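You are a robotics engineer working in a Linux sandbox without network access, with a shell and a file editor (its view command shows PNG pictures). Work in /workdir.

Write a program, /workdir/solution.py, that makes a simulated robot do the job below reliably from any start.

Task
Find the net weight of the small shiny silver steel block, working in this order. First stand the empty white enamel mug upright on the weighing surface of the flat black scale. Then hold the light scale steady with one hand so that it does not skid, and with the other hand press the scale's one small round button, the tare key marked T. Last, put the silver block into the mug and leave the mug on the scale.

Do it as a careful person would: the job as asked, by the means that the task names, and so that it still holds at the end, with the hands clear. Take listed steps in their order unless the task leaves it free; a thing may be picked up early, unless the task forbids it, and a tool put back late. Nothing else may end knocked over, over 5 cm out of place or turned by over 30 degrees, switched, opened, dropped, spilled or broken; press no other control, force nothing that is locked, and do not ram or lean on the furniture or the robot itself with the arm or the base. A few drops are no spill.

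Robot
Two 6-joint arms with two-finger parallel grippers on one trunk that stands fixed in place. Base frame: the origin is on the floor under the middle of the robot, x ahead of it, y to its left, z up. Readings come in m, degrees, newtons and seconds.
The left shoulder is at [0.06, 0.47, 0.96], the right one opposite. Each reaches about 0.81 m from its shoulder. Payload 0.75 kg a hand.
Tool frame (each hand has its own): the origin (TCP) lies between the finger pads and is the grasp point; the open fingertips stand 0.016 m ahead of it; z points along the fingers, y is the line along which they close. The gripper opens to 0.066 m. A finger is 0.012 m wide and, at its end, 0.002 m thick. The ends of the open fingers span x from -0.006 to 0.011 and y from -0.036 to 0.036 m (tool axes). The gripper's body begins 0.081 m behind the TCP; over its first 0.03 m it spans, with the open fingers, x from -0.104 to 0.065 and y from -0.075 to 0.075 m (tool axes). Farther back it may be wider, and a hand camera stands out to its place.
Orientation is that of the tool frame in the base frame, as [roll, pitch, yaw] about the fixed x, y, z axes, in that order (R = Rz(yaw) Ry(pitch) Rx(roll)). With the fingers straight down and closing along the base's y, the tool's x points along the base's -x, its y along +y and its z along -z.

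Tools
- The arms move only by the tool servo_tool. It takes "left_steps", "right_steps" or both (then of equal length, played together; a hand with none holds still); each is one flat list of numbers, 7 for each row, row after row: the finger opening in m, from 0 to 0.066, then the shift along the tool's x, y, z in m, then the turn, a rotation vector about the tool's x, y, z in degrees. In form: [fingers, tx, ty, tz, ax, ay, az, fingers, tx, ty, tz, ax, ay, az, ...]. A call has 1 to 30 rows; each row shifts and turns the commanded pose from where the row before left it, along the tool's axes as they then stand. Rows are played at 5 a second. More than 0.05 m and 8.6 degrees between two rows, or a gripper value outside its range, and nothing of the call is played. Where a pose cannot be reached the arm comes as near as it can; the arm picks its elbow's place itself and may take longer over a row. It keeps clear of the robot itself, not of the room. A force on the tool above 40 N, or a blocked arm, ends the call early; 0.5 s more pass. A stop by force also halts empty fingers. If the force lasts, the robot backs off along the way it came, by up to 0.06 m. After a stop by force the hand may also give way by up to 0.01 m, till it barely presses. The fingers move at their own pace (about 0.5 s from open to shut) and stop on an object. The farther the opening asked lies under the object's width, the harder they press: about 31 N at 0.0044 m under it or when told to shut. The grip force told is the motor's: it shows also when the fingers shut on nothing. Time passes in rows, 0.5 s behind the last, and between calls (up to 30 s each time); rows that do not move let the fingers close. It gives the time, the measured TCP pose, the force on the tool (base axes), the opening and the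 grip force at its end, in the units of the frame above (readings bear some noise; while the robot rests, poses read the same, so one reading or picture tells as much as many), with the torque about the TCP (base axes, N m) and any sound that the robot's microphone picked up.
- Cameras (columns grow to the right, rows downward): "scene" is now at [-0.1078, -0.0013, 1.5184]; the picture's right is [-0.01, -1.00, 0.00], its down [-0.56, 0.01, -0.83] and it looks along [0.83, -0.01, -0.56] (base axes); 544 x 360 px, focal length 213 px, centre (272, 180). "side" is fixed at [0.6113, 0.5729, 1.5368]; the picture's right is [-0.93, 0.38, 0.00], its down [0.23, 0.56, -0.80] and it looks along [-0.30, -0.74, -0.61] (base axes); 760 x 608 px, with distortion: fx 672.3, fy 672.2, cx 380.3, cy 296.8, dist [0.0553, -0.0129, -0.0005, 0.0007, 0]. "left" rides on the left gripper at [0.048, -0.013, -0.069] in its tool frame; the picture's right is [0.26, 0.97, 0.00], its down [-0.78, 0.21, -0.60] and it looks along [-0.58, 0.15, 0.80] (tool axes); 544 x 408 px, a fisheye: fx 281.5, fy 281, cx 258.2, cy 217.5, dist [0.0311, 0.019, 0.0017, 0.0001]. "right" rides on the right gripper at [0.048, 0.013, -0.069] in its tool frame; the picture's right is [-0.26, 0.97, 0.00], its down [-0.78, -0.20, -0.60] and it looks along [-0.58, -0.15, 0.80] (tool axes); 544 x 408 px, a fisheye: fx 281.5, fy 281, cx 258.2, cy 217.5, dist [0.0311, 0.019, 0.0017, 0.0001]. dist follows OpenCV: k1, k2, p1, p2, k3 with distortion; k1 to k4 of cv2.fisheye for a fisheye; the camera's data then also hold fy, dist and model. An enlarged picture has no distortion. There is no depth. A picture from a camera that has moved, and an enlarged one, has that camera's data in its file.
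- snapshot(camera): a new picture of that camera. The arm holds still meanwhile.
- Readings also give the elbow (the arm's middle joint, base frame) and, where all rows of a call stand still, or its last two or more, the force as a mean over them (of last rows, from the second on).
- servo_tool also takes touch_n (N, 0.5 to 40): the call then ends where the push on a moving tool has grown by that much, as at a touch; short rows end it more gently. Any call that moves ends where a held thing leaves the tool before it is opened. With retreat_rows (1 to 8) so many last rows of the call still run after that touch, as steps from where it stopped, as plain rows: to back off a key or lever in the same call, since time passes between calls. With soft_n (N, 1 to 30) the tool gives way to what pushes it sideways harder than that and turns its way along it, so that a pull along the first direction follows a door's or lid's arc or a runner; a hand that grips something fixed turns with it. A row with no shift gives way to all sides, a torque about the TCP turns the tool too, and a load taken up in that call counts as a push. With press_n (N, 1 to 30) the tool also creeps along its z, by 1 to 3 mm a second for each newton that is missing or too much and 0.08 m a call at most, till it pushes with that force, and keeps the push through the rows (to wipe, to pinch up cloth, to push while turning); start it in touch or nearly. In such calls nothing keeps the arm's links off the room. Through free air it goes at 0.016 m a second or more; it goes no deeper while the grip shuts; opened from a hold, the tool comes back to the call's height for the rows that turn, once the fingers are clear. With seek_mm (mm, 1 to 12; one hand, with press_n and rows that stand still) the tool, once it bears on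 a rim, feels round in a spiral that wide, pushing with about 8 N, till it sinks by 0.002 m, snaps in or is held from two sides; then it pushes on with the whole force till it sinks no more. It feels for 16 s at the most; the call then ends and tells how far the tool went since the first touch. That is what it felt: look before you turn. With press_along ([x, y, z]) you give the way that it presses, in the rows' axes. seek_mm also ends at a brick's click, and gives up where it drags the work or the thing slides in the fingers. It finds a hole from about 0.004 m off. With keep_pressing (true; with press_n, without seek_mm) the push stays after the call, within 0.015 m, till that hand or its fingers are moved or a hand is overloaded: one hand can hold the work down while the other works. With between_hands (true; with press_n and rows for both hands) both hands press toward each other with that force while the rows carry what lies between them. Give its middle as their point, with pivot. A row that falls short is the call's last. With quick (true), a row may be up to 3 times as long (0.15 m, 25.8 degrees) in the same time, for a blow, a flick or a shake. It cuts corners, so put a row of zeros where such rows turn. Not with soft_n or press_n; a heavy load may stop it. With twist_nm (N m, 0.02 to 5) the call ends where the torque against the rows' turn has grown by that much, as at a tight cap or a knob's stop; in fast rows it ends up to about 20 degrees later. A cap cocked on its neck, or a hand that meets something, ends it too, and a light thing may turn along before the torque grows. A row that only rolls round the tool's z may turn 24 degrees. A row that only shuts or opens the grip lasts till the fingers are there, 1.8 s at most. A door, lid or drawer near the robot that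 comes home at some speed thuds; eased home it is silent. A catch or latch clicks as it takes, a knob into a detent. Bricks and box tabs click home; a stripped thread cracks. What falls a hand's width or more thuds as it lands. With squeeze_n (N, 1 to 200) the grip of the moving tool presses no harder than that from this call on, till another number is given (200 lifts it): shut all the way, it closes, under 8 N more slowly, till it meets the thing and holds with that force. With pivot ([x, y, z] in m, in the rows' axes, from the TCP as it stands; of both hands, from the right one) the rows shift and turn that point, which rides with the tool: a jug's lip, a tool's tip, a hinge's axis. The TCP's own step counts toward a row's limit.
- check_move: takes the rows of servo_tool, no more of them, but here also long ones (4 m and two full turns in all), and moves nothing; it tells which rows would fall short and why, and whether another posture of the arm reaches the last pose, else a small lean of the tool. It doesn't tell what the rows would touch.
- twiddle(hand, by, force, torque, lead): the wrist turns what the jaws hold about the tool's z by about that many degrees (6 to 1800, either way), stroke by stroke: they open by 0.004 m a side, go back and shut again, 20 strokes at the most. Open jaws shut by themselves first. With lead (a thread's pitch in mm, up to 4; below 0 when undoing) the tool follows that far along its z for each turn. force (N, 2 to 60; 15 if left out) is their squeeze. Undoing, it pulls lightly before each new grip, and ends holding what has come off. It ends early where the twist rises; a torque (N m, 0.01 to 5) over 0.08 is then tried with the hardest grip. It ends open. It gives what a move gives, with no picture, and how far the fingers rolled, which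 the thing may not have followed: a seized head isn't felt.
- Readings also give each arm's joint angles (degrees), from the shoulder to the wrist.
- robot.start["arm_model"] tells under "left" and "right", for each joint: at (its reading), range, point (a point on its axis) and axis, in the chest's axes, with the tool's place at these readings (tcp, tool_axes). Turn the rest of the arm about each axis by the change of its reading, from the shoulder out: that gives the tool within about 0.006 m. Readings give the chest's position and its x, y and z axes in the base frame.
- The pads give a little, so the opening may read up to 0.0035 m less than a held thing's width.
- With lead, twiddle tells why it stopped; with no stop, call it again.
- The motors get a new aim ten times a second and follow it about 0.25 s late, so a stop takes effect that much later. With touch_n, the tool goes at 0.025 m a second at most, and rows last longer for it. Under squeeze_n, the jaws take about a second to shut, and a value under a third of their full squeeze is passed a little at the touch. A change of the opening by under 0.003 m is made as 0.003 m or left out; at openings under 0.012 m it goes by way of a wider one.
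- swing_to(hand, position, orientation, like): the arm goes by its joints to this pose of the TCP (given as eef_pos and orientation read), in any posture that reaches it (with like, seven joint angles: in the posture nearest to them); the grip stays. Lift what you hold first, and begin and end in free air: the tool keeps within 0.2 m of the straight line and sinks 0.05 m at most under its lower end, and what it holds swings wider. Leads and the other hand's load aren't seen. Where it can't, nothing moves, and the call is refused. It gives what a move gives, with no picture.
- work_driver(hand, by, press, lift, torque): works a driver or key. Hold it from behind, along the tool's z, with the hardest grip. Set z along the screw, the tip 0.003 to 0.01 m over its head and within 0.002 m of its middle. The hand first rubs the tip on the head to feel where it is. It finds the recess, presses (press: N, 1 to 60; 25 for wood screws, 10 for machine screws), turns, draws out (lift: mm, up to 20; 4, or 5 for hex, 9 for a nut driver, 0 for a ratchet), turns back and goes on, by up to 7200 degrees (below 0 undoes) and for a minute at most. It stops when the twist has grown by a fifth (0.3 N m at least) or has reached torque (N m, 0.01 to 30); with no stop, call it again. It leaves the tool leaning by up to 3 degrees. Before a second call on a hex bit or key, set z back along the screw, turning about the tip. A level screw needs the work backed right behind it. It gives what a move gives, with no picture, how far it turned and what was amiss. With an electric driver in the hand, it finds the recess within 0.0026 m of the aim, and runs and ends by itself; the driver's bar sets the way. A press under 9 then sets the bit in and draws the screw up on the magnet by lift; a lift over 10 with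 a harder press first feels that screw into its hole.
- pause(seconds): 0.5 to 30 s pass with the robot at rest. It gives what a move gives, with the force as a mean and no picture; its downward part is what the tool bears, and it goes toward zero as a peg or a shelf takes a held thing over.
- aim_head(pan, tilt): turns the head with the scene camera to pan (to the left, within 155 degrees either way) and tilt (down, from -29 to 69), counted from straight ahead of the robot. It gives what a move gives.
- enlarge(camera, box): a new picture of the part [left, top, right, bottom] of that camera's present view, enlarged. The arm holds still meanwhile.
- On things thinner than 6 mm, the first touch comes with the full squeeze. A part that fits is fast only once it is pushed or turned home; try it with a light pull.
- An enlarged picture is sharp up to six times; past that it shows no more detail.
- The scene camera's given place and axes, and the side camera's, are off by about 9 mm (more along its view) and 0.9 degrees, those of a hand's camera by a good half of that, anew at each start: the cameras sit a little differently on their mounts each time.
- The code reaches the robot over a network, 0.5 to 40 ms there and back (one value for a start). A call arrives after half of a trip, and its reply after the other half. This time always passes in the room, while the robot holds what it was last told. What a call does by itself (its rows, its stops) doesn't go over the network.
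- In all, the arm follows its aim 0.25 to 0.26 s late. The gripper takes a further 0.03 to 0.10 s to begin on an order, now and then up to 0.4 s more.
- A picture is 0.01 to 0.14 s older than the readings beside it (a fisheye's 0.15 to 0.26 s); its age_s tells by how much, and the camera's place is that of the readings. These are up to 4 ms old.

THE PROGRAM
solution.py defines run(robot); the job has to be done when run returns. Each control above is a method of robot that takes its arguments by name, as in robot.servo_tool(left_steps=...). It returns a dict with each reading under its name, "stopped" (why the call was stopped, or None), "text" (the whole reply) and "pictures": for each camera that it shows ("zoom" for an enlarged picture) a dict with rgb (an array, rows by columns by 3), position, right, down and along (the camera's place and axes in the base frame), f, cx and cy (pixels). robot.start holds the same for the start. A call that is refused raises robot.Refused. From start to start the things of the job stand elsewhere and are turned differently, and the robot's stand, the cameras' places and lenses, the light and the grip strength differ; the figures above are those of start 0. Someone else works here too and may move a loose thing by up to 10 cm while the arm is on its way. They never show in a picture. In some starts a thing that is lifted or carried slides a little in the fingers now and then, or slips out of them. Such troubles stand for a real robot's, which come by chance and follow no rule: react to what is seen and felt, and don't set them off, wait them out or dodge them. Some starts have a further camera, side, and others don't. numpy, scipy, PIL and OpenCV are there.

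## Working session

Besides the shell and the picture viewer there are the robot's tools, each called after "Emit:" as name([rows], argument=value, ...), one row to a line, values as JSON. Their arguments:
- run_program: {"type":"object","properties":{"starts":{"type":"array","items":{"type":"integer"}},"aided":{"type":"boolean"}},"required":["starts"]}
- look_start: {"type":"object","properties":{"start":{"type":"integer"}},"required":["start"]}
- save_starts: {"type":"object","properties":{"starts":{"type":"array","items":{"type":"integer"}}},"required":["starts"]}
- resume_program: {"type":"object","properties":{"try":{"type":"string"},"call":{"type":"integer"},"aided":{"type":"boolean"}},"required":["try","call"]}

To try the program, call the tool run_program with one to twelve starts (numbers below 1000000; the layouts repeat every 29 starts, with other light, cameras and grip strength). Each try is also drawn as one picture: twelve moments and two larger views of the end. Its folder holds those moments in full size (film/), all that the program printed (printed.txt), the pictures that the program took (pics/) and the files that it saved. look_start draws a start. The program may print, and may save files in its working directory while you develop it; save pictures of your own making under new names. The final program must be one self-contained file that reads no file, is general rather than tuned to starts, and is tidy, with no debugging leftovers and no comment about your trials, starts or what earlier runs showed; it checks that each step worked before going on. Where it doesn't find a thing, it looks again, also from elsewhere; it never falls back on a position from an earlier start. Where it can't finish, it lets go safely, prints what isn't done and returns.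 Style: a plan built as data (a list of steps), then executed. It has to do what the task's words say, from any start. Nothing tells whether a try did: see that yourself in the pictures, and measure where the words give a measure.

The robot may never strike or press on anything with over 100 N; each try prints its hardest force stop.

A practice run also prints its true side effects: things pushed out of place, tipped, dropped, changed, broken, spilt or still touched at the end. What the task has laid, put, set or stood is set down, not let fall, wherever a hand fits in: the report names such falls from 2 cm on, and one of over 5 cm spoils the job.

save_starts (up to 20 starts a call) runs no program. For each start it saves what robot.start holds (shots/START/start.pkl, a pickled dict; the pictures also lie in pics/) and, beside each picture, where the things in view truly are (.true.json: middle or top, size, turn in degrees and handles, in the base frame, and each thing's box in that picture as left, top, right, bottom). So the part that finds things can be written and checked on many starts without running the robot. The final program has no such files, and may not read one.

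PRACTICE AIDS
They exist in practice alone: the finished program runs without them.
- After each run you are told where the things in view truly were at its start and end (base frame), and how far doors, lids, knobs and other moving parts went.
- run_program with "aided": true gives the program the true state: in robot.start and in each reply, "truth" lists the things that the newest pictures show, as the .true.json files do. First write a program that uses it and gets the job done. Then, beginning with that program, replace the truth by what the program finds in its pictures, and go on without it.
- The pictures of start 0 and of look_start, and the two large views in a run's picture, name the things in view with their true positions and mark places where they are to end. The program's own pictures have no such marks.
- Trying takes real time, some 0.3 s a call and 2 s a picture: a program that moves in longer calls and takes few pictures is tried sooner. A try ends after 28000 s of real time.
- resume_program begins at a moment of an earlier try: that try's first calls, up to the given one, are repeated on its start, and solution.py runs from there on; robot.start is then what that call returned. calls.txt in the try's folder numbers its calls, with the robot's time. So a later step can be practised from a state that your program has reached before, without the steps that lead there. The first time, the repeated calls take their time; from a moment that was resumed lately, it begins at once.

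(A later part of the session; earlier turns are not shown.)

```bash
cd /workdir; cat src/p4_job.py
```

```text
# --------------------------------------------------------------------------------------------- job

HEAD_AIMS = ((5, 46), (-20, 50), (30, 50))
SCALE_HOVER = 0.12
LIGHT_SQUEEZE = 2
FAIR_SIGHT = 35  # so many points of the mug's rim rule out a chance match

Load = namedtuple("Load", "name arm move origin")


class Job:
    """The steps of the job, and the looking and handling that they are made of."""

    def __init__(self, robot):
        self.robot, self.bench = robot, Bench()
        self.arms = [Arm(robot, side) for side in SHOULDERS]
        self.head_aim = self.overview = self.load = self.awkward = self.net_weight = None
        self.head_error, self.surveyed, self.poor_looks = Pose(), {}, []
        self.scale_checked = self.tared = self.block_lifted = self.block_released = False

    # Looking with the head.

    def turn_head(self, aim):
        if aim != self.head_aim:
            self.robot.aim_head(pan=aim[0], tilt=aim[1])
            self.head_aim, self.overview = aim, self.robot.snapshot(camera="scene")["pictures"]["scene"]

    def head_view(self, points):
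        """An enlarged picture from the head that takes in the points."""
        pixels = View(self.overview, self.head_error * camera_of(self.overview)).project(points)
        full = np.array(self.overview["rgb"].shape[1::-1])
        half = full / 2 * np.clip((np.ptp(pixels, axis=0) / full).max(), 1 / 6, 1)
        middle = np.clip((pixels.min(axis=0) + pixels.max(axis=0)) / 2, half, full - half)
        box = np.concatenate([middle - half, middle + half]).tolist()
        picture = self.robot.enlarge(camera="scene", box=box)["pictures"]["zoom"]
        return View(picture, self.head_error * camera_of(picture))

    def survey(self):
        """Finds the scale, the mug, the clutter and the block afresh, with the arms out of the way."""
        self.stand_back()
        self.head_error, self.surveyed = Pose(), {}
        for aim in HEAD_AIMS:
            self.turn_head(aim)
            view = self.head_view(WORK_MIDDLE + box_points([-0.2, -0.36, 0], [0.27, 0.36, 0]))
            if self.find_scale(view, WORK_MIDDLE, WORK_SPAN):
                self.head_error = view.camera * camera_of(view.lens).inverse()
                self.surveyed["scale"] = self.bench.poses["scale"].p
                break
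        else:
            self.search("scale", self.find_scale)
        if not self.find_mug(view, WORK_MIDDLE, WORK_SPAN):
            self.search("mug", self.find_mug)
        elif self.surveyed:
            self.surveyed["mug"] = self.bench.poses["mug"].p
        self.bench.map_clutter(self.bench.masked(view, "scale", "mug"))
        self.find_block_on_bench(view, WORK_MIDDLE, WORK_SPAN)

    def find_scale(self, view, middle, span):
        """Also sets the view's camera right by the scale lying level."""
        found = locate(view, SCALE, middle + UP * SCALE_SIZE[2], span, rise=0.015, lean=0.01)
        if found:
            seen = self.bench.right_way_round(view, found.pose)
            self.bench.poses["scale"] = level([*seen.p[:2], BENCH_Z + SCALE_SIZE[2]], seen.yaw)
            view.camera = self.bench.poses["scale"] * seen.inverse() * view.camera
        return bool(found)

    def find_mug(self, view, middle, span):
        """Seeks the mug on the scale, and then on the bench."""
        bench = self.bench
        for ground, allowed in ((bench.z + SCALE_SIZE[2], bench.on_scale), (bench.z, None)):
            found = locate(view, MUG, np.array([*middle[:2], ground + MUG_HEIGHT]), span, allowed=allowed)
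            if found and found.count >= FAIR_SIGHT:
                bench.poses["mug"] = with_handle(view, found.pose.p, bench.poses.get("mug"))
                return True
        return False

    def find_block(self, view, middle, span):
        return self.find_block_on_bench(view, middle, span) or self.find_block_on_scale(view)

    def find_block_on_bench(self, view, middle, span):
        bench = self.bench

        def allowed(places):
            grey = np.abs(view.at("warm", places)) < 0.16
            return grey & ~bench.on_scale(places) & (bench.clutter_gap(places) > 0.015)

        rest = bench.masked(view, "mug", "scale")
        return self.match_block(rest, BLOCKS_ON_BENCH, [*middle[:2], bench.z], span, allowed)

    def find_block_on_scale(self, view):
        scale, rest = self.bench.poses["scale"], self.bench.masked(view, "mug")
        rest.hide(scale(SCALE.edges[1].points))
        return self.match_block(rest, BLOCKS_ON_SCALE, scale.p, (0.13, 0.13), self.bench.on_scale)

    def match_block(self, view, kinds, ground, span, allowed):
        """Seeks the block flat or on a side, but not at spots where a hand has looked thrice in vain."""
        self.bench.poses.pop("block", None)
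        for kind in kinds:
            found = locate(view, kind, ground + UP * kind.size[2], span, allowed=allowed)
            if found and found.share > 0.8 and len(self.poor_places(found.pose.p)) < 3:
                self.bench.poses["block"], self.bench.kinds["block"] = level(found.pose.p, found.pose.yaw), kind
                return True
        return False

    def check_stayed(self, name):
        """Looks past the arms and the load whether someone has moved a thing since the survey."""
        if name in self.surveyed:
            view = self.head_view(self.surveyed[name] + 0.2 * CORNERS)
            outlines = [points for arm in self.arms if not arm.parked for points in arm.shape(arm.pose, arm.width)]
            for points in outlines + self.load_outlines():
                view.hide(points + self.surveyed["scale"] - self.bench.poses["scale"].p)
            self.check_place(view, name, self.surveyed[name])

    def check_place(self, view, name, known):
        found = locate(view, self.bench.kinds[name], known, (0.11, 0.11))
        if found and found.count >= FAIR_SIGHT and apart(found.pose.p, known) > 0.022:
            raise Setback(f"the {name} has been moved")

    def weigh(self):
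        """The grams that the display shows to the head or else to a hand; None if neither can read it."""
        bench, display = self.bench, self.bench.poses["scale"](SCALE_DISPLAY)
        arm = self.nearest_arm(display)

        def read(view):
            return read_display(bench.masked(view, "mug"), bench.poses["scale"]) if view else None

        grams = read(self.head_view(display + box_points(-0.04, [0.04] * 3)))
        for _ in range(3):
            if grams is not None:
                break
            self.look_from_above(arm, display, 0.17)
            grams = read(self.measure(arm, "scale"))
            if grams is None:
                self.poor_looks.append((display, arm.camera.p))
        return grams

    # Looking with a hand.

    def poor_places(self, target):
        """The places from which a camera has looked at this spot in vain."""
        return [place for spot, place in self.poor_looks if apart(spot, target) < 0.025]

    def look_from_above(self, arm, target, distance):
        pose = plan_view(self.bench, arm, target, distance, self.poor_places(target))
        if pose is None:
            raise Setback(f"the {arm.side} hand can't get a view of its work")
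        arm.travel(pose, WIDE)

    def search(self, name, find):
        """Looks for a thing from above, spot by spot."""
        for x, y in ((0.42, 0.1), (0.6, 0.15), (0.45, 0.3), (0.42, -0.12), (0.58, -0.12)):
            arm, spot = self.arms[int(y < 0)], np.array([x, y, BENCH_Z])
            self.stand_back(but=arm)
            self.look_from_above(arm, spot, 0.25)
            if find(arm.view(), spot, (0.16, 0.16)):
                return
        raise Setback(f"the {name} was not found")

    def measure(self, arm, name):
        """Measures the scale, if it shows, and the named thing with the hand's camera; returns the view or None."""
        view, other = arm.view(), self.other(arm)
        outlines = [] if other.parked else map(other.pose, (*finger_points(other.width), HAND_BODIES[other.side]))
        for points in (*outlines, *self.load_outlines()):
            view.hide(points)
        scale_seen = self.measure_scale(arm, view, name == "scale")
        if scale_seen if name == "scale" else self.measure_thing(view, name, scale_seen):
            return view
        self.poor_looks.append((self.bench.poses[name].p, arm.camera.p))
        return None

    def measure_thing(self, view, name, scale_seen):
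        bench = self.bench
        known, kind, rise = bench.poses[name], bench.kinds[name], 0.004
        if scale_seen:
            known = level([*known.p[:2], bench.ground(known.p) + kind.size[2]], known.yaw)
            rise = 0.001 + 0.01 * apart(known.p, bench.poses["scale"].p)
        found = relocate(view, kind, known, rise, 0.003)
        if found:
            bench.poses[name] = level(found.pose.p, (known if name == "mug" else found.pose).yaw)
        return bool(found)

    def measure_scale(self, arm, view, needed):
        """The scale lies level, so a good sight of it also tells how the hand truly leans."""
        bench, known = self.bench, self.bench.poses["scale"]
        clear = bench.masked(view, "mug")
        bench.hide_overhang(clear)
        found = relocate(clear, SCALE, known, 0.004, arm.lean_doubt())
        if found and found.count > 0.55 * len(SCALE.edges[0].points):
            found = fit(clear, SCALE.edges, bench.right_way_round(clear, found.pose), [0.02] * 3 + [0.1] * 3, (5, 3, 3))
            arm.learn_lean(found, found.pose.yaw + np.sin(2 * (known.yaw - found.pose.yaw)) / 2)
            found = found._replace(pose=arm.camera * view.camera.inverse() * found.pose)
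            view.camera = clear.camera = arm.camera
        elif not (found and needed):
            return False
        spread = [0.01, 0.01, 0.004, 0.001, 0.001, 0.02]
        scale = fit(clear, SCALE.edges, level(found.pose.p, found.pose.yaw), spread, (8, 5, 3)).pose
        bench.shift(scale.p - known.p)
        bench.poses["scale"] = level(scale.p, scale.yaw)
        return True

    def inspect(self, arm, name):
        self.look_from_above(arm, self.bench.poses[name].p, 0.22 if name == "scale" else 0.17)
        view = self.measure(arm, name)
        if not view:
            raise Setback(f"the {name} is not where it was")
        if name == "mug":
            self.bench.poses["mug"] = with_handle(view, self.bench.poses["mug"].p, self.bench.poses["mug"])
        return view

    def close_in(self, arm, name, relative, hover=HOVER):
        """Hovers near a pose that is given in a thing's frame, and returns that pose as measured from there."""
        arm.travel(backed_off(self.bench.poses[name] * relative, hover), None if self.load else WIDE)
        return self.measure_goal(arm, name, relative)

    def close_in_on_scale(self, arm, relative):
        """Looks first from above the mug's height, then from as low as the camera's sight is not grazing."""
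        goal = self.close_in(arm, "scale", relative, SCALE_HOVER)
        hover = HOVER + max(0.115 - backed_off(relative, HOVER)(arm.mount.pose.p)[2], 0)
        if hover < SCALE_HOVER - 0.025:
            arm.nudge(backed_off(goal, hover), pace=0.02)
            goal = self.measure_goal(arm, "scale", relative)
        return goal

    def measure_goal(self, arm, name, relative):
        """If the thing was missed from here before and yet found in the same spot, the earlier measure stands."""
        known = self.bench.poses[name]
        blind = any(apart(place, arm.camera.p) < 0.025 for place in self.poor_places(known.p))
        view = self.measure(arm, name)
        if not (view or blind):
            raise Setback(f"the {name} is not where it was")
        goal, mug = self.bench.poses[name] * relative, self.bench.poses["mug"].p
        if apart(goal.p, known(relative.p)) > 0.025:
            raise Setback(f"the {name} has been moved")
        if name == "scale" and view and angle_between(unit(view.camera.p - mug), UP) < 70 * DEG:
            self.check_place(view, "mug", mug)
        if name != "mug":
            self.check_stayed("mug")
        return goal

    # Handling.

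    def pick(self, name, move):
        arm = move.arm
        goal = self.close_in(arm, name, move.grip)
        arm.grip(move.opening)
        if arm.approach(goal) > 0.005:
            raise Setback(f"the fingers met something on their way to the {name}")
        arm.grip(0)
        self.load = Load(name, arm, move, goal)
        self.check_load()

    def check_load(self):
        name, arm, move, _ = self.load
        if not -0.0045 < arm.width - move.width < 0.008:
            raise Setback(f"the {name} is not well in the fingers")

    def load_outlines(self):
        if not self.load:
            return []
        name, arm, move, _ = self.load
        size = self.bench.kinds[name].size
        return [(arm.pose * move.grip.inverse())(box_points(-size / [2, 2, 1] - 0.004, size * [0.5, 0.5, 0] + 0.004))]

    def low_way(self, start, goal):
        """Stations that take the load from start to above the goal, a little higher than the scale."""
        name, arm, move, _ = self.load
        height = self.bench.z + 0.045 + self.bench.kinds[name].size[2] + move.grip.p[2]
        start, end = (pose.shifted(UP * (height - pose.p[2])) for pose in (start, goal))
        return [start, *arm.between(start, end, 0.02)[::-4][::-1]]

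    def deliver(self):
        """Takes the load to its goal and stands it there."""
        name, arm, move, origin = self.load
        goal = self.bench.poses["scale"] * move.goal
        for station in self.low_way(origin, goal):
            arm.nudge(station, pace=0.02)
            self.check_load()
        self.check_stayed("scale")
        self.set_down(goal)
        self.bench.poses[name] = goal * move.grip.inverse()

    def put_back(self):
        """Stands the load where it came from; the mug, which may hang askew, is kept low on the way."""
        name, arm, _, origin = self.load
        if apart(arm.pose.p, origin.p) > 0.015:
            if name == "mug":
                for station in self.low_way(arm.pose, origin):
                    arm.nudge(station, pace=0.02)
            else:
                arm.travel(backed_off(origin, 0.02), pace=0.02)
        self.set_down(origin)

    def set_down(self, goal):
        arm = self.load.arm
        arm.approach(goal.shifted(-0.002 * UP), stages=(0.025, 0.015, 0))
        self.load = None
        arm.let_go()

    def choose_arm(self, name, plan, destination, bearable):
        """The arm that is to move a thing. If that is hard for both, one first brings it within the other's reach."""
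        move = min((plan(self.bench, arm) for arm in self.arms), key=lambda m: m.cost)
        taker = self.nearest_arm(destination)
        giver = self.other(taker)
        cost = np.inf if name == self.awkward else move.cost
        if cost < bearable or plan_hand_over(self.bench, giver, name, taker).cost + bearable / 3 >= cost:
            return move.arm if move.cost < np.inf else taker
        self.stand_back(but=giver)
        self.inspect(giver, "scale")
        self.inspect(giver, name)
        self.pick(name, feasible(plan_hand_over(self.bench, giver, name, taker), f"the {name} is out of reach"))
        self.deliver()
        return taker

    def fetch(self, name, plan, destination, bearable):
        """Picks a thing up by the grip that the plan for its way needs."""
        arm = self.choose_arm(name, plan, destination, bearable)
        self.stand_back(but=arm)
        self.inspect(arm, "scale")
        self.inspect(arm, name)
        move = plan(self.bench, arm)
        self.awkward = name if move.cost == np.inf else None
        self.pick(name, feasible(move, f"the {name} can't be brought to its place"))

    def other(self, arm):
        return self.arms[arm is self.arms[0]]

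    def nearest_arm(self, place):
        return min(self.arms, key=lambda arm: apart(arm.shoulder, place))

    def stand_back(self, but=None):
        """Lets go of everything, with what is still held put back where it came from, and parks the arms."""
        if self.load and self.load.arm.width > 0.0005:
            self.put_back()
        self.load = None
        for arm in self.arms:
            if arm is not but:
                if arm.squeeze != FULL_SQUEEZE or arm.width > arm.opening + 0.002:
                    arm.let_go()
                arm.park()

    # The steps.

    def scale_in_reach(self):
        return self.scale_checked or max(way_into_reach(self.bench, arm)[0] for arm in self.arms) < -0.012

    def bring_scale(self):
        """Pushes the scale a little way over if it is too far for one of the hands."""
        bench = self.bench
        arm = self.nearest_arm(bench.poses["scale"].p)
        self.inspect(arm, "scale")
        if way_into_reach(bench, self.other(arm))[0] > 0:
            push = plan_push(bench, arm, self.other(arm))
            if push.cost < np.inf:
                start = self.close_in_on_scale(arm, push.start)
                arm.grip(0)
                arm.approach(start)
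                self.scale_checked = True
                for part in (0.3, 0.55, 0.8, 1, 0.6):
                    arm.nudge(start.shifted(part * bench.poses["scale"].R @ push.way), pace=0.005)
        self.scale_checked = True

    def mug_stands(self):
        off = self.bench.poses["scale"].inverse()(self.bench.poses["mug"].p) - SCALE_PAN
        return np.abs(off[:2]).max() < 0.028

    def stand_mug(self):
        self.fetch("mug", plan_mug_to_pan, self.bench.poses["scale"](SCALE_PAN), bearable=4)
        self.tared = self.tared and self.block_released
        self.deliver()

    def is_tared(self):
        return self.tared

    def tare(self):
        """Each hand errs in its own way, so each goes by the place where it has itself seen the scale."""
        bench, places = self.bench, {}
        near = self.nearest_arm(bench.poses["scale"].p)
        for arm in (self.other(near), near):
            self.stand_back(but=arm)
            self.inspect(arm, "scale")
            places[arm] = bench.poses["scale"].p
        plan = min((plan_tare(bench, arm, self.other(arm)) for arm in self.arms), key=lambda p: p.cost)
        self.scale_checked = plan.cost < np.inf
        holder, presser = feasible(plan, "the two hands can't both reach the scale").holder, plan.presser
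        self.stand_back(but=holder)
        bench.shift(places[holder] - bench.poses["scale"].p)
        self.begin_hold(plan)
        bench.shift(places[presser] - bench.poses["scale"].p)
        key = self.close_in_on_scale(presser, plan.press)
        presser.grip(0)
        if presser.approach(key.shifted(0.01 * UP), stages=(0.018, 0.005, 0)) > 0.005:
            raise Setback("the hand met something on its way to the key")
        if plan.pinched:
            holder.grip(0, LIGHT_SQUEEZE)
        self.check_hold(plan)
        clicked = presser.press(key, 0.02, until_click=True)
        presser.nudge(key.shifted(0.015 * UP))
        self.check_hold(plan)
        if plan.pinched:
            holder.grip(WIDE)
        presser.park()
        self.survey()
        grams = self.weigh()
        self.tared = clicked if grams is None else abs(grams) <= 1
        if not self.tared:
            raise Setback(f"the display shows {grams} g" if clicked else "the key did not click")

    def begin_hold(self, plan):
        """Presses the fingertips on the scale's margin, or sets the open fingers astride its corner."""
        holder = plan.holder
        hold = self.close_in_on_scale(holder, plan.hold)
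        if plan.pinched:
            if holder.approach(hold) > 0.005:
                raise Setback("the fingers met something on their way to the scale's corner")
            holder.settle()
        else:
            holder.grip(0)
            if holder.approach(hold.shifted(0.005 * UP), stages=(0.02, 0.006, 0)) > 0.005:
                raise Setback("the fingers met something on their way to the scale")
            holder.press(hold, 0.009)

    def check_hold(self, plan):
        holder = plan.holder
        holder.take(self.robot.pause(seconds=0.5))
        if not (0.02 < holder.width < WIDE - 0.003 if plan.pinched else holder.bearing_on > 0.004):
            raise Setback("the fingers don't hold the scale")

    def block_is_in(self):
        """The block is in the mug if it was let go there, or is seen nowhere on the scale, and weighs on it."""
        bench = self.bench
        if not self.block_lifted:
            return False
        self.net_weight = self.weigh()
        if self.net_weight is None:
            return self.block_released
        if self.net_weight > 50 and not self.block_released:
            return not self.find_block_on_scale(self.inspect(self.nearest_arm(bench.poses["mug"].p), "mug"))
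        return self.net_weight > 50

    def put_block(self):
        bench, self.block_released = self.bench, False
        if "block" not in bench.poses or self.poor_places(bench.poses["block"].p):
            self.search("block", self.find_block)
        self.fetch("block", plan_block_to_mug, bench.poses["mug"].p, bearable=12)
        _, arm, move, _ = self.load
        self.block_lifted = True
        goal = self.close_in(arm, "mug", move.goal, hover=MUG_HOVER)
        self.check_load()
        if arm.approach(goal, stages=(0.055, 0.03, 0.01, 0)) > 0.015:
            raise Setback("the block did not go into the mug")
        self.check_load()
        self.load = None
        arm.grip(arm.width + RELEASE_PLAY)
        self.block_released = True
        arm.go(backed_off(arm.aim, 0.03), pace=0.01)


def feasible(plan, trouble):
    if plan.cost == np.inf:
        raise Setback(trouble)
    return plan


Step = namedtuple("Step", "words do done tries")

PLAN = [
    Step("have the scale within reach of both hands", Job.bring_scale, Job.scale_in_reach, 3),
    Step("stand the mug on the scale", Job.stand_mug, Job.mug_stands, 9),
    Step("hold the scale and press its tare key", Job.tare, Job.is_tared, 6),
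    Step("put the block into the mug", Job.put_block, Job.block_is_in, 9),
]


def run(robot):
    """Looks at the bench, takes the first step of the plan that is not done, and looks again."""
    job, tried, left = Job(robot), Counter(), PLAN
    for _ in range(sum(step.tries for step in PLAN)):
        try:
            job.survey()
            left = list(dropwhile(lambda step: step.done(job), PLAN))
            if not left or tried[left[0]] == left[0].tries:
                break
            tried[left[0]] += 1
            left[0].do(job)
        except (Setback, robot.Refused) as trouble:
            print(f"Trying to {left[0].words}: {trouble}")
    try:
        job.stand_back()
    except (Setback, robot.Refused) as trouble:
        print(f"Standing back: {trouble}")
    if left:
        print("Not done:", "; ".join(step.words for step in left))
    elif job.net_weight is None:
        print("Done; the display could not be read.")
    else:
        print(f"Done; the display shows a net weight of {job.net_weight} g.")
```

```bash
cd /workdir; cat src/p2_arm.py
```

```text
# -------------------------------------------------------------------------------------------- arms

SHOULDERS = {"left": np.array([0.06, 0.47, 0.96]), "right": np.array([0.06, -0.47, 0.96])}
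UPPER_ARM, FOREARM, HAND = 0.3059, 0.30, 0.20
EASY_REACH, FULL_REACH = 0.572, 0.600  # from the shoulder to the wrist
WIDE, FULL_SQUEEZE = 0.066, 200
TIP = np.array([0.0035, 0.0, 0.016])
TRAVEL_Z = 1.06
RIGHT_HAND = np.vstack([
    box_points((-0.019, -0.075, -0.102), (0.019, 0.075, -0.075), (2, 9, 2)),     # the fingers' rail
    box_points((0.044, 0.005, -0.094), (0.064, 0.025, -0.075)),                  # the camera
    box_points((-0.112, -0.025, -0.14), (-0.035, 0.025, -0.092), (4, 3, 2)),     # the bracket opposite it
    box_points((-0.035, -0.035, -0.23), (0.035, 0.035, -0.11), (3, 3, 4))])      # the wrist
HAND_BODIES = {"left": RIGHT_HAND * [1, -1, 1], "right": RIGHT_HAND}

# Angles run from the base's swing over shoulder, elbow, forearm twist and wrist bend to the tool's roll.
Posture = namedtuple("Posture", "angles wrist elbow axes stretch")


def ramp(value, easy, limit):
    """A cost that is nil up to easy, one at the limit and endless past it."""
    part = (value - easy) / (limit - easy)
    return np.where(part > 1, np.inf, np.maximum(part, 0) ** 2)


def attitude(heading, pitch=0.0, bank=0.0):
    """Tool axes with the fingers down and the camera behind them, then leaned ahead and aside."""
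    angles = np.stack(np.broadcast_arrays(heading, -pitch, bank), axis=-1)
    return Rotation.from_euler("ZYX", angles).as_matrix() * [-1, 1, -1]


def finger_points(opening, count=10):
    """Points on the edges of the two fingers, in the tool frame."""
    d = 0.07 * np.linspace(0, 1, count) ** 1.3
    front, back, thickness = 0.0085 + 0.198 * d, -0.0014 - 0.379 * d, 0.0014 + np.minimum(0.445 * d, 0.03)
    edges = [(front, 0), (back, 0.108 * d), (front, thickness), (back, thickness)]
    return np.array([np.vstack([np.column_stack(np.broadcast_arrays(x, s * (opening / 2 + y), TIP[2] - d))
                                for x, y in edges]) for s in (1, -1)])


def backed_off(pose, distance):
    """The pose that far back on the way in, which runs between the vertical and the fingers."""
    return pose.shifted(distance * unit(UP - pose.R[..., 2]))


class Arm:
    """One arm. Its readings come from the motors, so poses are corrected by the joint offsets learnt from pictures."""

    def __init__(self, robot, side):
        self.robot, self.side, self.shoulder = robot, side, SHOULDERS[side]
        self.clicks = 0
        self.take(robot.start)
        self.aim, self.opening, self.squeeze = self.reading, self.width, FULL_SQUEEZE
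        self.offsets, self.doubt = np.zeros(5), np.diag(np.array([0.7, 2.5, 2, 2, 3]) * DEG) ** 2
        picture = robot.start["pictures"][side]
        self.mount = Fit(self.reading.inverse() * camera_of(picture), 0, 0, None)
        self.calibrate(picture)
        self.home = Pose(self.shoulder + [0.19, 0, 0.2], attitude(0.0))

    def take(self, reply):
        angles = Rotation.from_euler("xyz", reply[self.side + "_orientation"], degrees=True)
        self.reading, self.width = Pose(reply[self.side + "_eef_pos"], angles.as_matrix()), reply[self.side + "_width"]
        self.clicks += "click" in reply["text"].partition("heard")[2]

    # The model; it takes one pose or a stack of them.

    def posture(self, pose):
        wrist = pose.p - HAND * pose.R[..., 2]
        span = wrist - self.shoulder
        stretch = np.linalg.norm(span, axis=-1)
        fold = np.arccos(np.clip((stretch ** 2 - UPPER_ARM ** 2 - FOREARM ** 2) / (2 * UPPER_ARM * FOREARM), -1, 1))
        lean = angle_between(unit(span), UP) - np.arctan2(FOREARM * np.sin(fold), UPPER_ARM + FOREARM * np.cos(fold))
        forearm = Rotation.from_euler("ZY", np.stack([bearing(span), lean + fold], axis=-1)).as_matrix()
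        hand = np.swapaxes(forearm, -1, -2) @ pose.R
        angles = [bearing(span), lean, fold, bearing(hand[..., 2]), angle_between(hand[..., 2], UP),
                  np.arctan2(hand[..., 2, 1], -hand[..., 2, 0])]
        hinge = unit(np.cross(forearm[..., 2], pose.R[..., 2]))
        axes = np.stack(np.broadcast_arrays(UP, forearm[..., 1], forearm[..., 2], hinge, pose.R[..., 2]), axis=-1)
        return Posture(np.stack(angles, axis=-1), wrist, wrist - FOREARM * forearm[..., 2], axes, stretch)

    def pose_at(self, angles):
        swing, lean, fold, *hand = angles
        upper, forearm = (Rotation.from_euler("ZY", [swing, pitch]).as_matrix() for pitch in (lean, lean + fold))
        R = forearm @ Rotation.from_euler("ZYZ", hand).as_matrix()
        return Pose(self.shoulder + UPPER_ARM * upper[:, 2] + FOREARM * forearm[:, 2] + HAND * R[:, 2], R)

    @property
    def pose(self):
        return Pose(self.reading.p, turn(self.posture(self.reading).axes @ self.offsets) @ self.reading.R)

    @property
    def camera(self):
        return self.pose * self.mount.pose

    def command_for(self, pose):
        return Pose(pose.p, turn(-self.posture(pose).axes @ self.offsets) @ pose.R)

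    def neutral(self, place):
        return attitude(bearing(place - self.shoulder))

    def deflection(self, pose):
        """The turn from the attitude in which the wrist is not twisted; paths are straight in it."""
        return turn_of(np.swapaxes(self.neutral(pose.p), -1, -2) @ pose.R)

    def within_reach(self, pose, reach=FULL_REACH):
        span = pose.p - HAND * pose.R[..., 2] - self.shoulder
        flat = span * [1, 1, 0]
        excess = np.linalg.norm(flat, axis=-1) - np.sqrt(np.maximum(reach ** 2 - span[..., 2] ** 2, 0.01))
        return pose.shifted(-unit(flat) * np.maximum(excess, 0)[..., None])

    def outstretched(self, pose):
        return self.posture(pose).stretch > EASY_REACH - 0.027

    def strain(self, pose):
        """How near the pose is to the ends of the joints' ranges."""
        command = self.command_for(pose)
        joints = self.posture(command)
        twist, bend, roll = np.abs(np.moveaxis(joints.angles[..., 3:], -1, 0)) / DEG
        roll = np.maximum(roll, np.linalg.norm(self.deflection(command), axis=-1) / DEG)
        return (2 * ramp(joints.stretch, 0.53, FULL_REACH) + 6 * ramp(joints.stretch, EASY_REACH, FULL_REACH - 0.002)
                + ramp(joints.stretch, 0.32, 0.2) + ramp(bend, 105, 122) + ramp(bend, 30, 10)
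                + ramp(twist, 40, 100) + ramp(roll, 90, 165))

    def effort(self, pose, hover):
        """The strain in the pose and on the way in to it."""
        return 0.7 * self.strain(pose) + 0.5 * self.strain(backed_off(pose, hover))

    def shape(self, pose, opening):
        """Points on the fingers, and on the rest of the hand and the forearm."""
        joints = self.posture(pose)
        line = np.moveaxis(np.linspace(joints.wrist, joints.elbow, 7), 0, -2)
        forearm = [line + 0.035 * side[..., None, :] for side in (UP, -UP, joints.axes[..., 1], -joints.axes[..., 1])]
        rest = np.concatenate([pose(HAND_BODIES[self.side]), *forearm], axis=-2)
        return pose(finger_points(opening).reshape(-1, 3)), rest

    # Looking.

    def calibrate(self, picture):
        if self.width > WIDE - 0.002 and self.mount.share < 0.9:
            self.mount = max(self.mount, fit_mount(picture, self.mount.pose, self.width), key=lambda f: f.count)

    def view(self):
        self.take(self.robot.pause(seconds=0.5))
        picture = self.robot.snapshot(camera=self.side)["pictures"][self.side]
        self.calibrate(picture)
        view = View(picture, self.camera)
        for finger in finger_points(self.width):
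            view.hide(self.pose(finger))
        return view

    def lean_doubt(self):
        axes = self.posture(self.reading).axes
        return np.sqrt(np.diag(axes @ self.doubt @ axes.T)[:2].max()) + 0.3 * DEG

    def learn_lean(self, seen, yaw):
        """Updates the joint offsets from the fit of a level thing of known yaw; slanted sights count less."""
        axes = self.posture(self.reading).axes
        slant = np.sin(angle_between(unit(self.camera.p - seen.pose.p), UP))
        noise = 2 * seen.covariance[3:, 3:] + np.diag(np.array([0.3, 0.3, 1.5]) * DEG + 1.5 * DEG * slant ** 2) ** 2
        gain = self.doubt @ axes.T @ np.linalg.inv(axes @ self.doubt @ axes.T + noise)
        self.offsets += gain @ turn_of(turn(UP * yaw) @ seen.pose.R.T)
        self.doubt -= gain @ axes @ self.doubt

    # Moving.

    def between(self, start, goal, pace):
        """Commands from start to goal, at most pace and 7 degrees apart."""
        def at(parts):
            places = start.p + parts[:, None] * (goal.p - start.p)
            turns = self.deflection(start) + parts[:, None] * (self.deflection(goal) - self.deflection(start))
            reach = np.interp(parts, [0, 1], [self.posture(end).stretch for end in (start, goal)])
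            return self.within_reach(Pose(places, self.neutral(places) @ turn(turns)), np.maximum(reach, EASY_REACH))

        parts = np.linspace(0, 1, 101)
        fine = at(parts)
        moves = np.linalg.norm(np.diff(fine.p, axis=0), axis=1) / pace
        turns = np.linalg.norm(turn_of(fine.R[1:] @ np.swapaxes(fine.R[:-1], 1, 2)), axis=1) / (7 * DEG)
        effort = np.cumsum([0, *np.maximum(moves, turns) + 1e-9])
        return list(at(np.interp(np.linspace(0, effort[-1], int(effort[-1]) + 2)[1:], effort, parts)))

    def joint_by_joint(self, goal):
        """Commands to the goal in which the shoulder and the elbow first both lift and then both lower."""
        start = self.posture(self.aim)
        now, end = start.angles[1:3], self.posture(goal).angles[1:3]
        top, slack = np.minimum(now, end), np.array([2, 0.7]) * DEG
        stations, commands = [now, now - slack, top - slack, top, end], []
        for first, last in zip(stations, stations[1:]):
            for joints in [*np.linspace(first, last, int(np.abs(last - first).max() / DEG) + 2)[1:], last, last]:
                wrist = self.posture(self.pose_at([start.angles[0], *joints, *start.angles[3:]])).wrist
                commands.append(self.aim.shifted(wrist - start.wrist))
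        return commands + self.between(commands[-1], goal, 0.02)

    def play(self, commands, **options):
        """Plays the commands.

        Where the shoulder and the elbow of an outstretched arm turn against each other, their friction can read as
        an overload; the arm then goes on joint by joint.
        """
        stops = 0
        while commands:
            rows = []
            for command in commands[:30]:
                step, self.aim = self.aim.inverse() * command, command
                rows += [np.clip(self.opening, 0, WIDE), *step.p, *turn_of(step.R) / DEG]
            reply = self.robot.servo_tool(**{self.side + "_steps": [float(v) for v in rows]}, **options)
            self.take(reply)
            if not reply["stopped"]:
                commands = commands[30:]
                continue
            self.aim, stops, by_force = self.reading, stops + 1, "force" in reply["stopped"]
            if by_force:
                self.swing(self.reading.shifted(0.012 * UP), reply[self.side + "_joint angles"])
            if stops > 2 or not (by_force and self.outstretched(self.reading)):
                raise Setback(f"the {self.side} arm was stopped: {reply['stopped']}")
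            nearest = np.argmin([np.linalg.norm(command.p - self.aim.p) for command in commands[:30]])
            goal, *rest = list(dropwhile(self.outstretched, commands[nearest + 1:])) or commands[-1:]
            commands = self.joint_by_joint(goal) + rest

    def swing(self, command, like):
        """Sets the command outright; after a stop it is known only roughly, as the arm has sagged since."""
        angles = Rotation.from_matrix(command.R).as_euler("xyz", degrees=True).tolist()
        self.take(self.robot.swing_to(hand=self.side, position=command.p.tolist(), orientation=angles, like=like))
        self.aim = command

    def go(self, *stations, pace=0.04):
        """Moves the command through the stations, with a short halt at each so as not to cut corners."""
        commands = []
        for station in stations:
            commands += commands[-1:] * 2 + self.between((commands or [self.aim])[-1], station, pace)
        self.play(commands)

    def raised(self, pose):
        lowest = min(points[:, 2].min() for points in self.shape(pose, WIDE))
        return self.within_reach(pose.shifted(UP * max(TRAVEL_Z - lowest, 0)), EASY_REACH)

    def travel(self, goal, opening=None, pace=0.04):
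        """Goes up, across above everything and down to the goal."""
        self.opening = self.opening if opening is None else opening
        self.go(self.raised(self.aim), self.raised(self.command_for(goal)), pace=pace)
        self.nudge(goal, pace)

    def nudge(self, goal, pace=0.012):
        """Moves to a near goal, allowing for how each soft joint trails its command in the way that it has to turn."""
        goal = self.within_reach(self.command_for(goal))
        wanted, now, aimed = (self.posture(pose).angles for pose in (goal, self.reading, self.aim))
        lag, lever = aimed - now, apart(self.reading.p, self.shoulder)
        forward = np.maximum(lag, np.array([0.1, -0.5, 0, 0.1, 0.1, 0.1]) * DEG)
        backward = np.minimum(lag, np.array([-0.1, -3.3 * lever, -0.7, -0.1, -0.2, -0.1]) * DEG)
        lag = np.select([wanted - now > 0.1 * DEG, wanted - now < -0.1 * DEG], [forward, backward], lag)
        taut = self.between(self.aim, self.pose_at(now + lag), 0.04)
        self.play(taut + self.between(taut[-1], self.pose_at(wanted + lag), pace))

    def settle(self):
        """Centres the command in the play of the joints' friction, so that the arm does not creep."""
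        lag = np.array([0, -0.2 - 2 * apart(self.reading.p, self.shoulder), -0.4, 0, 0, 0]) * DEG
        self.go(self.pose_at(self.posture(self.reading).angles + lag))

    @property
    def bearing_on(self):
        """How far the hand is above its command; it hangs below it unless something bears it."""
        return self.reading.p[2] - self.aim.p[2]

    def height_over(self, goal):
        return (self.pose(TIP) - goal(TIP))[2]

    def approach(self, goal, stages=(0.025, 0.01, 0.003, 0)):
        """Creeps down to the goal until it is there or touches something; returns the height that it lacks."""
        climb = (backed_off(goal, 1).p - goal.p)[2]
        for stage in stages:
            for _ in range(2 if stage else 5):
                way = self.height_over(goal) / climb
                station = backed_off(goal, np.clip(way, -0.003, stage or max(way - 0.004, 0)))
                if np.linalg.norm(station(TIP) - self.pose(TIP)) < 0.0015 + 0.25 * stage or self.bearing_on > 0.003:
                    break
                self.nudge(station)
        return self.height_over(goal)

    def press(self, goal, depth, until_click=False):
        """Goes down on the goal in small steps until the command lies that deep under the hand; tells of a click."""
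        clicks = self.clicks
        for _ in range(16):
            if self.bearing_on > depth or (until_click and self.clicks > clicks):
                return self.clicks > clicks
            if self.height_over(goal) < -0.011:
                break
            aside = (goal(TIP) - self.pose(TIP)) * [1, 1, 0] * (self.bearing_on < 0)
            self.nudge(self.pose.shifted(unit(aside) * max(np.linalg.norm(aside) - 0.002, 0) - 0.003 * UP), pace=0.002)
        raise Setback(f"the {self.side} hand found nothing to press on")

    def grip(self, opening, squeeze=FULL_SQUEEZE):
        options = {} if squeeze == self.squeeze else {"squeeze_n": squeeze}
        self.opening, self.squeeze = opening, squeeze
        self.play([self.aim] * (3 if squeeze == FULL_SQUEEZE else 7), **options)

    def let_go(self):
        self.grip(min(self.width + 0.024, WIDE))

    @property
    def parked(self):
        return self.aim is self.home

    def park(self):
        """Withdraws to beside the shoulder, where the head's view of the bench is free."""
        if self.parked:
            return
        if self.aim.p[2] < TRAVEL_Z + 0.05:
            self.nudge(backed_off(self.pose, 0.05))
            self.go(self.raised(self.aim))
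            self.opening = WIDE
            self.go(self.home)
        self.swing(self.home, like=[0, 0, 0, 70, 0, 110, 0])
```

```bash
cd /workdir; ./mk dev; cat dev.py | head -80
```

```text
1594 lib.py


# ======================================================================================= DEV ONLY
import pickle as _pk, time as _time, traceback as _tb
np.set_printoptions(precision=1, suppress=True, linewidth=200)
_T = {}; _LOG = []; _now = [0]
def _say(*a): open('notes.txt', 'a').write('%3d %5.1f ' % (len(_LOG), _now[0]) + ' '.join(str(v) for v in a) + '\n')
def _things(r):
    t = r.get('truth') or []
    return {o['name']: o for o in (t['things'] if isinstance(t, dict) and 'things' in t else t)}
def _true(name):
    o = _T.get({'scale': 'parts scale', 'mug': 'enamel mug', 'block': 'steel spacer block'}[name])
    if not o: return None
    p = np.array(o['centre']) + UP * o['size'][2] / 2
    if name == 'mug': p = p - .016 * ray(o['yaw'] * DEG)
    return level(p, o['yaw'] * DEG)
class _Proxy:
    def __init__(s, r): s._r = r; s.start = r.start; s.Refused = r.Refused; _T.update(_things(r.start))
    def __getattr__(s, n):
        f = getattr(s._r, n)
        def g(**k):
            try: r = f(**k)
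            except s._r.Refused as e: _say('REFUSED', n, e); raise
            _T.update(_things(r)); _now[0] = r.get('t', _now[0])
            keep = dict(r)
            if n not in ('snapshot', 'enlarge'): keep.pop('pictures', None)
            _LOG.append((n, '', k, keep))
            if r.get('stopped') or 'heard' in r.get('text', ''): _say('   !!', n, r.get('stopped'), r['text'].partition('heard')[2][:60].replace('\n', ' '))
            return r
        return g
def _wrap(cls, name, after):
    f = getattr(cls, name)
    def g(*a, **k):
        out = f(*a, **k); after(out, *a, **k); return out
    setattr(cls, name, g)
def _desc(a, P):
    j = a.posture(P); return '%s[t%d r%d s%.3f]' % (a.side[0], angle_between(P.R[:, 2], -UP) / DEG, j.angles[5] / DEG, j.stretch)
def _errs(job):
    out = []
    for n, P in job.bench.poses.items():
        t = _true(n)
        if t is not None:
            m = 180 if n == 'block' else 360
            out += [n, (P.p - t.p) * 1e3, '%.1f' % (((P.yaw - t.yaw) / DEG + m / 2) % m - m / 2)]
        else: out += [n, P.p * 1e3]
    return out
_wrap(Arm, 'nudge', lambda o, a, goal, *x, **k: _say('     nudge', a.side[0], 'miss', (a.pose(TIP) - goal(TIP)) * 1e3, 'sag', (a.reading.p - a.aim.p) * 1e3, 'rot', turn_of(a.pose.R @ goal.R.T) / DEG, 'F', _LOG[-1][3][a.side + '_wrist_force'], 'w', a.width))
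_wrap(Arm, 'travel', lambda o, a, goal, *x, **k: _say('   travel', _desc(a, goal), goal.p * 1e3, 'sag', (a.reading.p - a.aim.p) * 1e3, 'rot', turn_of(a.pose.R @ goal.R.T) / DEG))
_wrap(Arm, 'grip', lambda o, a, *x, **k: _say('   grip', a.side[0], x, 'w', a.width, _LOG[-1][3][a.side + '_gripper_force'], 'sag', (a.reading.p - a.aim.p) * 1e3))
_wrap(Arm, 'learn_lean', lambda o, a, seen, yaw: _say('     lean', a.side[0], 'seen', turn_of(turn(UP * yaw) @ seen.pose.R.T) / DEG, 'sd', np.sqrt(np.diag(seen.covariance)[3:]) / DEG, 'offs', a.offsets / DEG))
_wrap(Job, 'survey', lambda o, j: _say('SURVEY', *_errs(j), 'end %.1f' % j.bench.end_evidence))
_wrap(Job, 'measure', lambda o, j, a, n, *x, **k: _say('  MEASURE', a.side[0], n, 'ok' if o else 'FAILED', *_errs(j)))
_wrap(Arm, 'press', lambda o, a, goal, *x, **k: _say('   READ press', a.side[0], o, 'miss', (a.pose(TIP) - goal(TIP)) * 1e3, 'bear %.1f' % (a.bearing_on * 1e3), 'F', _LOG[-1][3][a.side + '_wrist_force'], 'scale', _T and _true('scale').p * 1e3))
_wrap(Job, 'weigh', lambda o, j: _say('READ weigh', o, 'scale', _T and _true('scale').p * 1e3))
_wrap(Job, 'check_hold', lambda o, j, p: _say('   READ hold', p.pinched, 'w', p.holder.width, 'bear %.1f' % (p.holder.bearing_on * 1e3), 'scale', _T and _true('scale').p * 1e3))
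_best_fit = best_fit
def best_fit(view, kind, poses, spread):
    kn = 'scale' if kind is SCALE else 'mug' if kind is MUG else 'block'
    poses = list(poses); f = _best_fit(view, kind, poses, spread)
    _LOG.append(('locate', kn, dict(camera=(view.camera.p, view.camera.R), poses=[(P.p, P.R) for P in poses], spread=spread, size=kind.size, clear=np.packbits(view.maps['clear'] > 0)), dict(points=None if not f else view.project(f.pose(np.vstack([e.points for e in kind.edges]))))))
    _say('     locate', kn, f and '%.2f %d/%d sd %.1f' % (f.share, f.count, len(kind.edges[0].points), 1e3 * np.trace(f.covariance[:2, :2]) ** .5)); return f
_cp = Job.check_place
def _check_place(j, view, name, known):
    f = locate(view, j.bench.kinds[name], known, (0.11, 0.11))
    _say('   READ place', name, 'hand' if view.lens.get('model') == 'fisheye' else 'head', f and ('%.2f %d off %.0f' % (f.share, f.count, 1e3 * apart(f.pose.p, known))))
    return _cp(j, view, name, known)
Job.check_place = _check_place
_feasible = feasible
def feasible(plan, trouble):
    _say('  plan', type(plan).__name__, '%.1f' % plan.cost, *(['goal t%d' % (angle_between(plan.goal.R[:, 2], -UP) / DEG), 'grip t%d' % (angle_between(plan.grip.R[:, 2], -UP) / DEG)] if isinstance(plan, Move) and plan.cost < np.inf else [plan.holder.side, plan.pinched] if isinstance(plan, Tare) else []))
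    return _feasible(plan, trouble)
_init = Setback.__init__
def _sb(s, *a): _init(s, *a); _say('SETBACK', *a)
Setback.__init__ = _sb
_run = run
def run(robot):
    try: _run(_Proxy(robot))
    except Exception: _say(_tb.format_exc()); raise
    finally: _say('END'); _pk.dump(_LOG, open('log.pkl', 'wb'))
```

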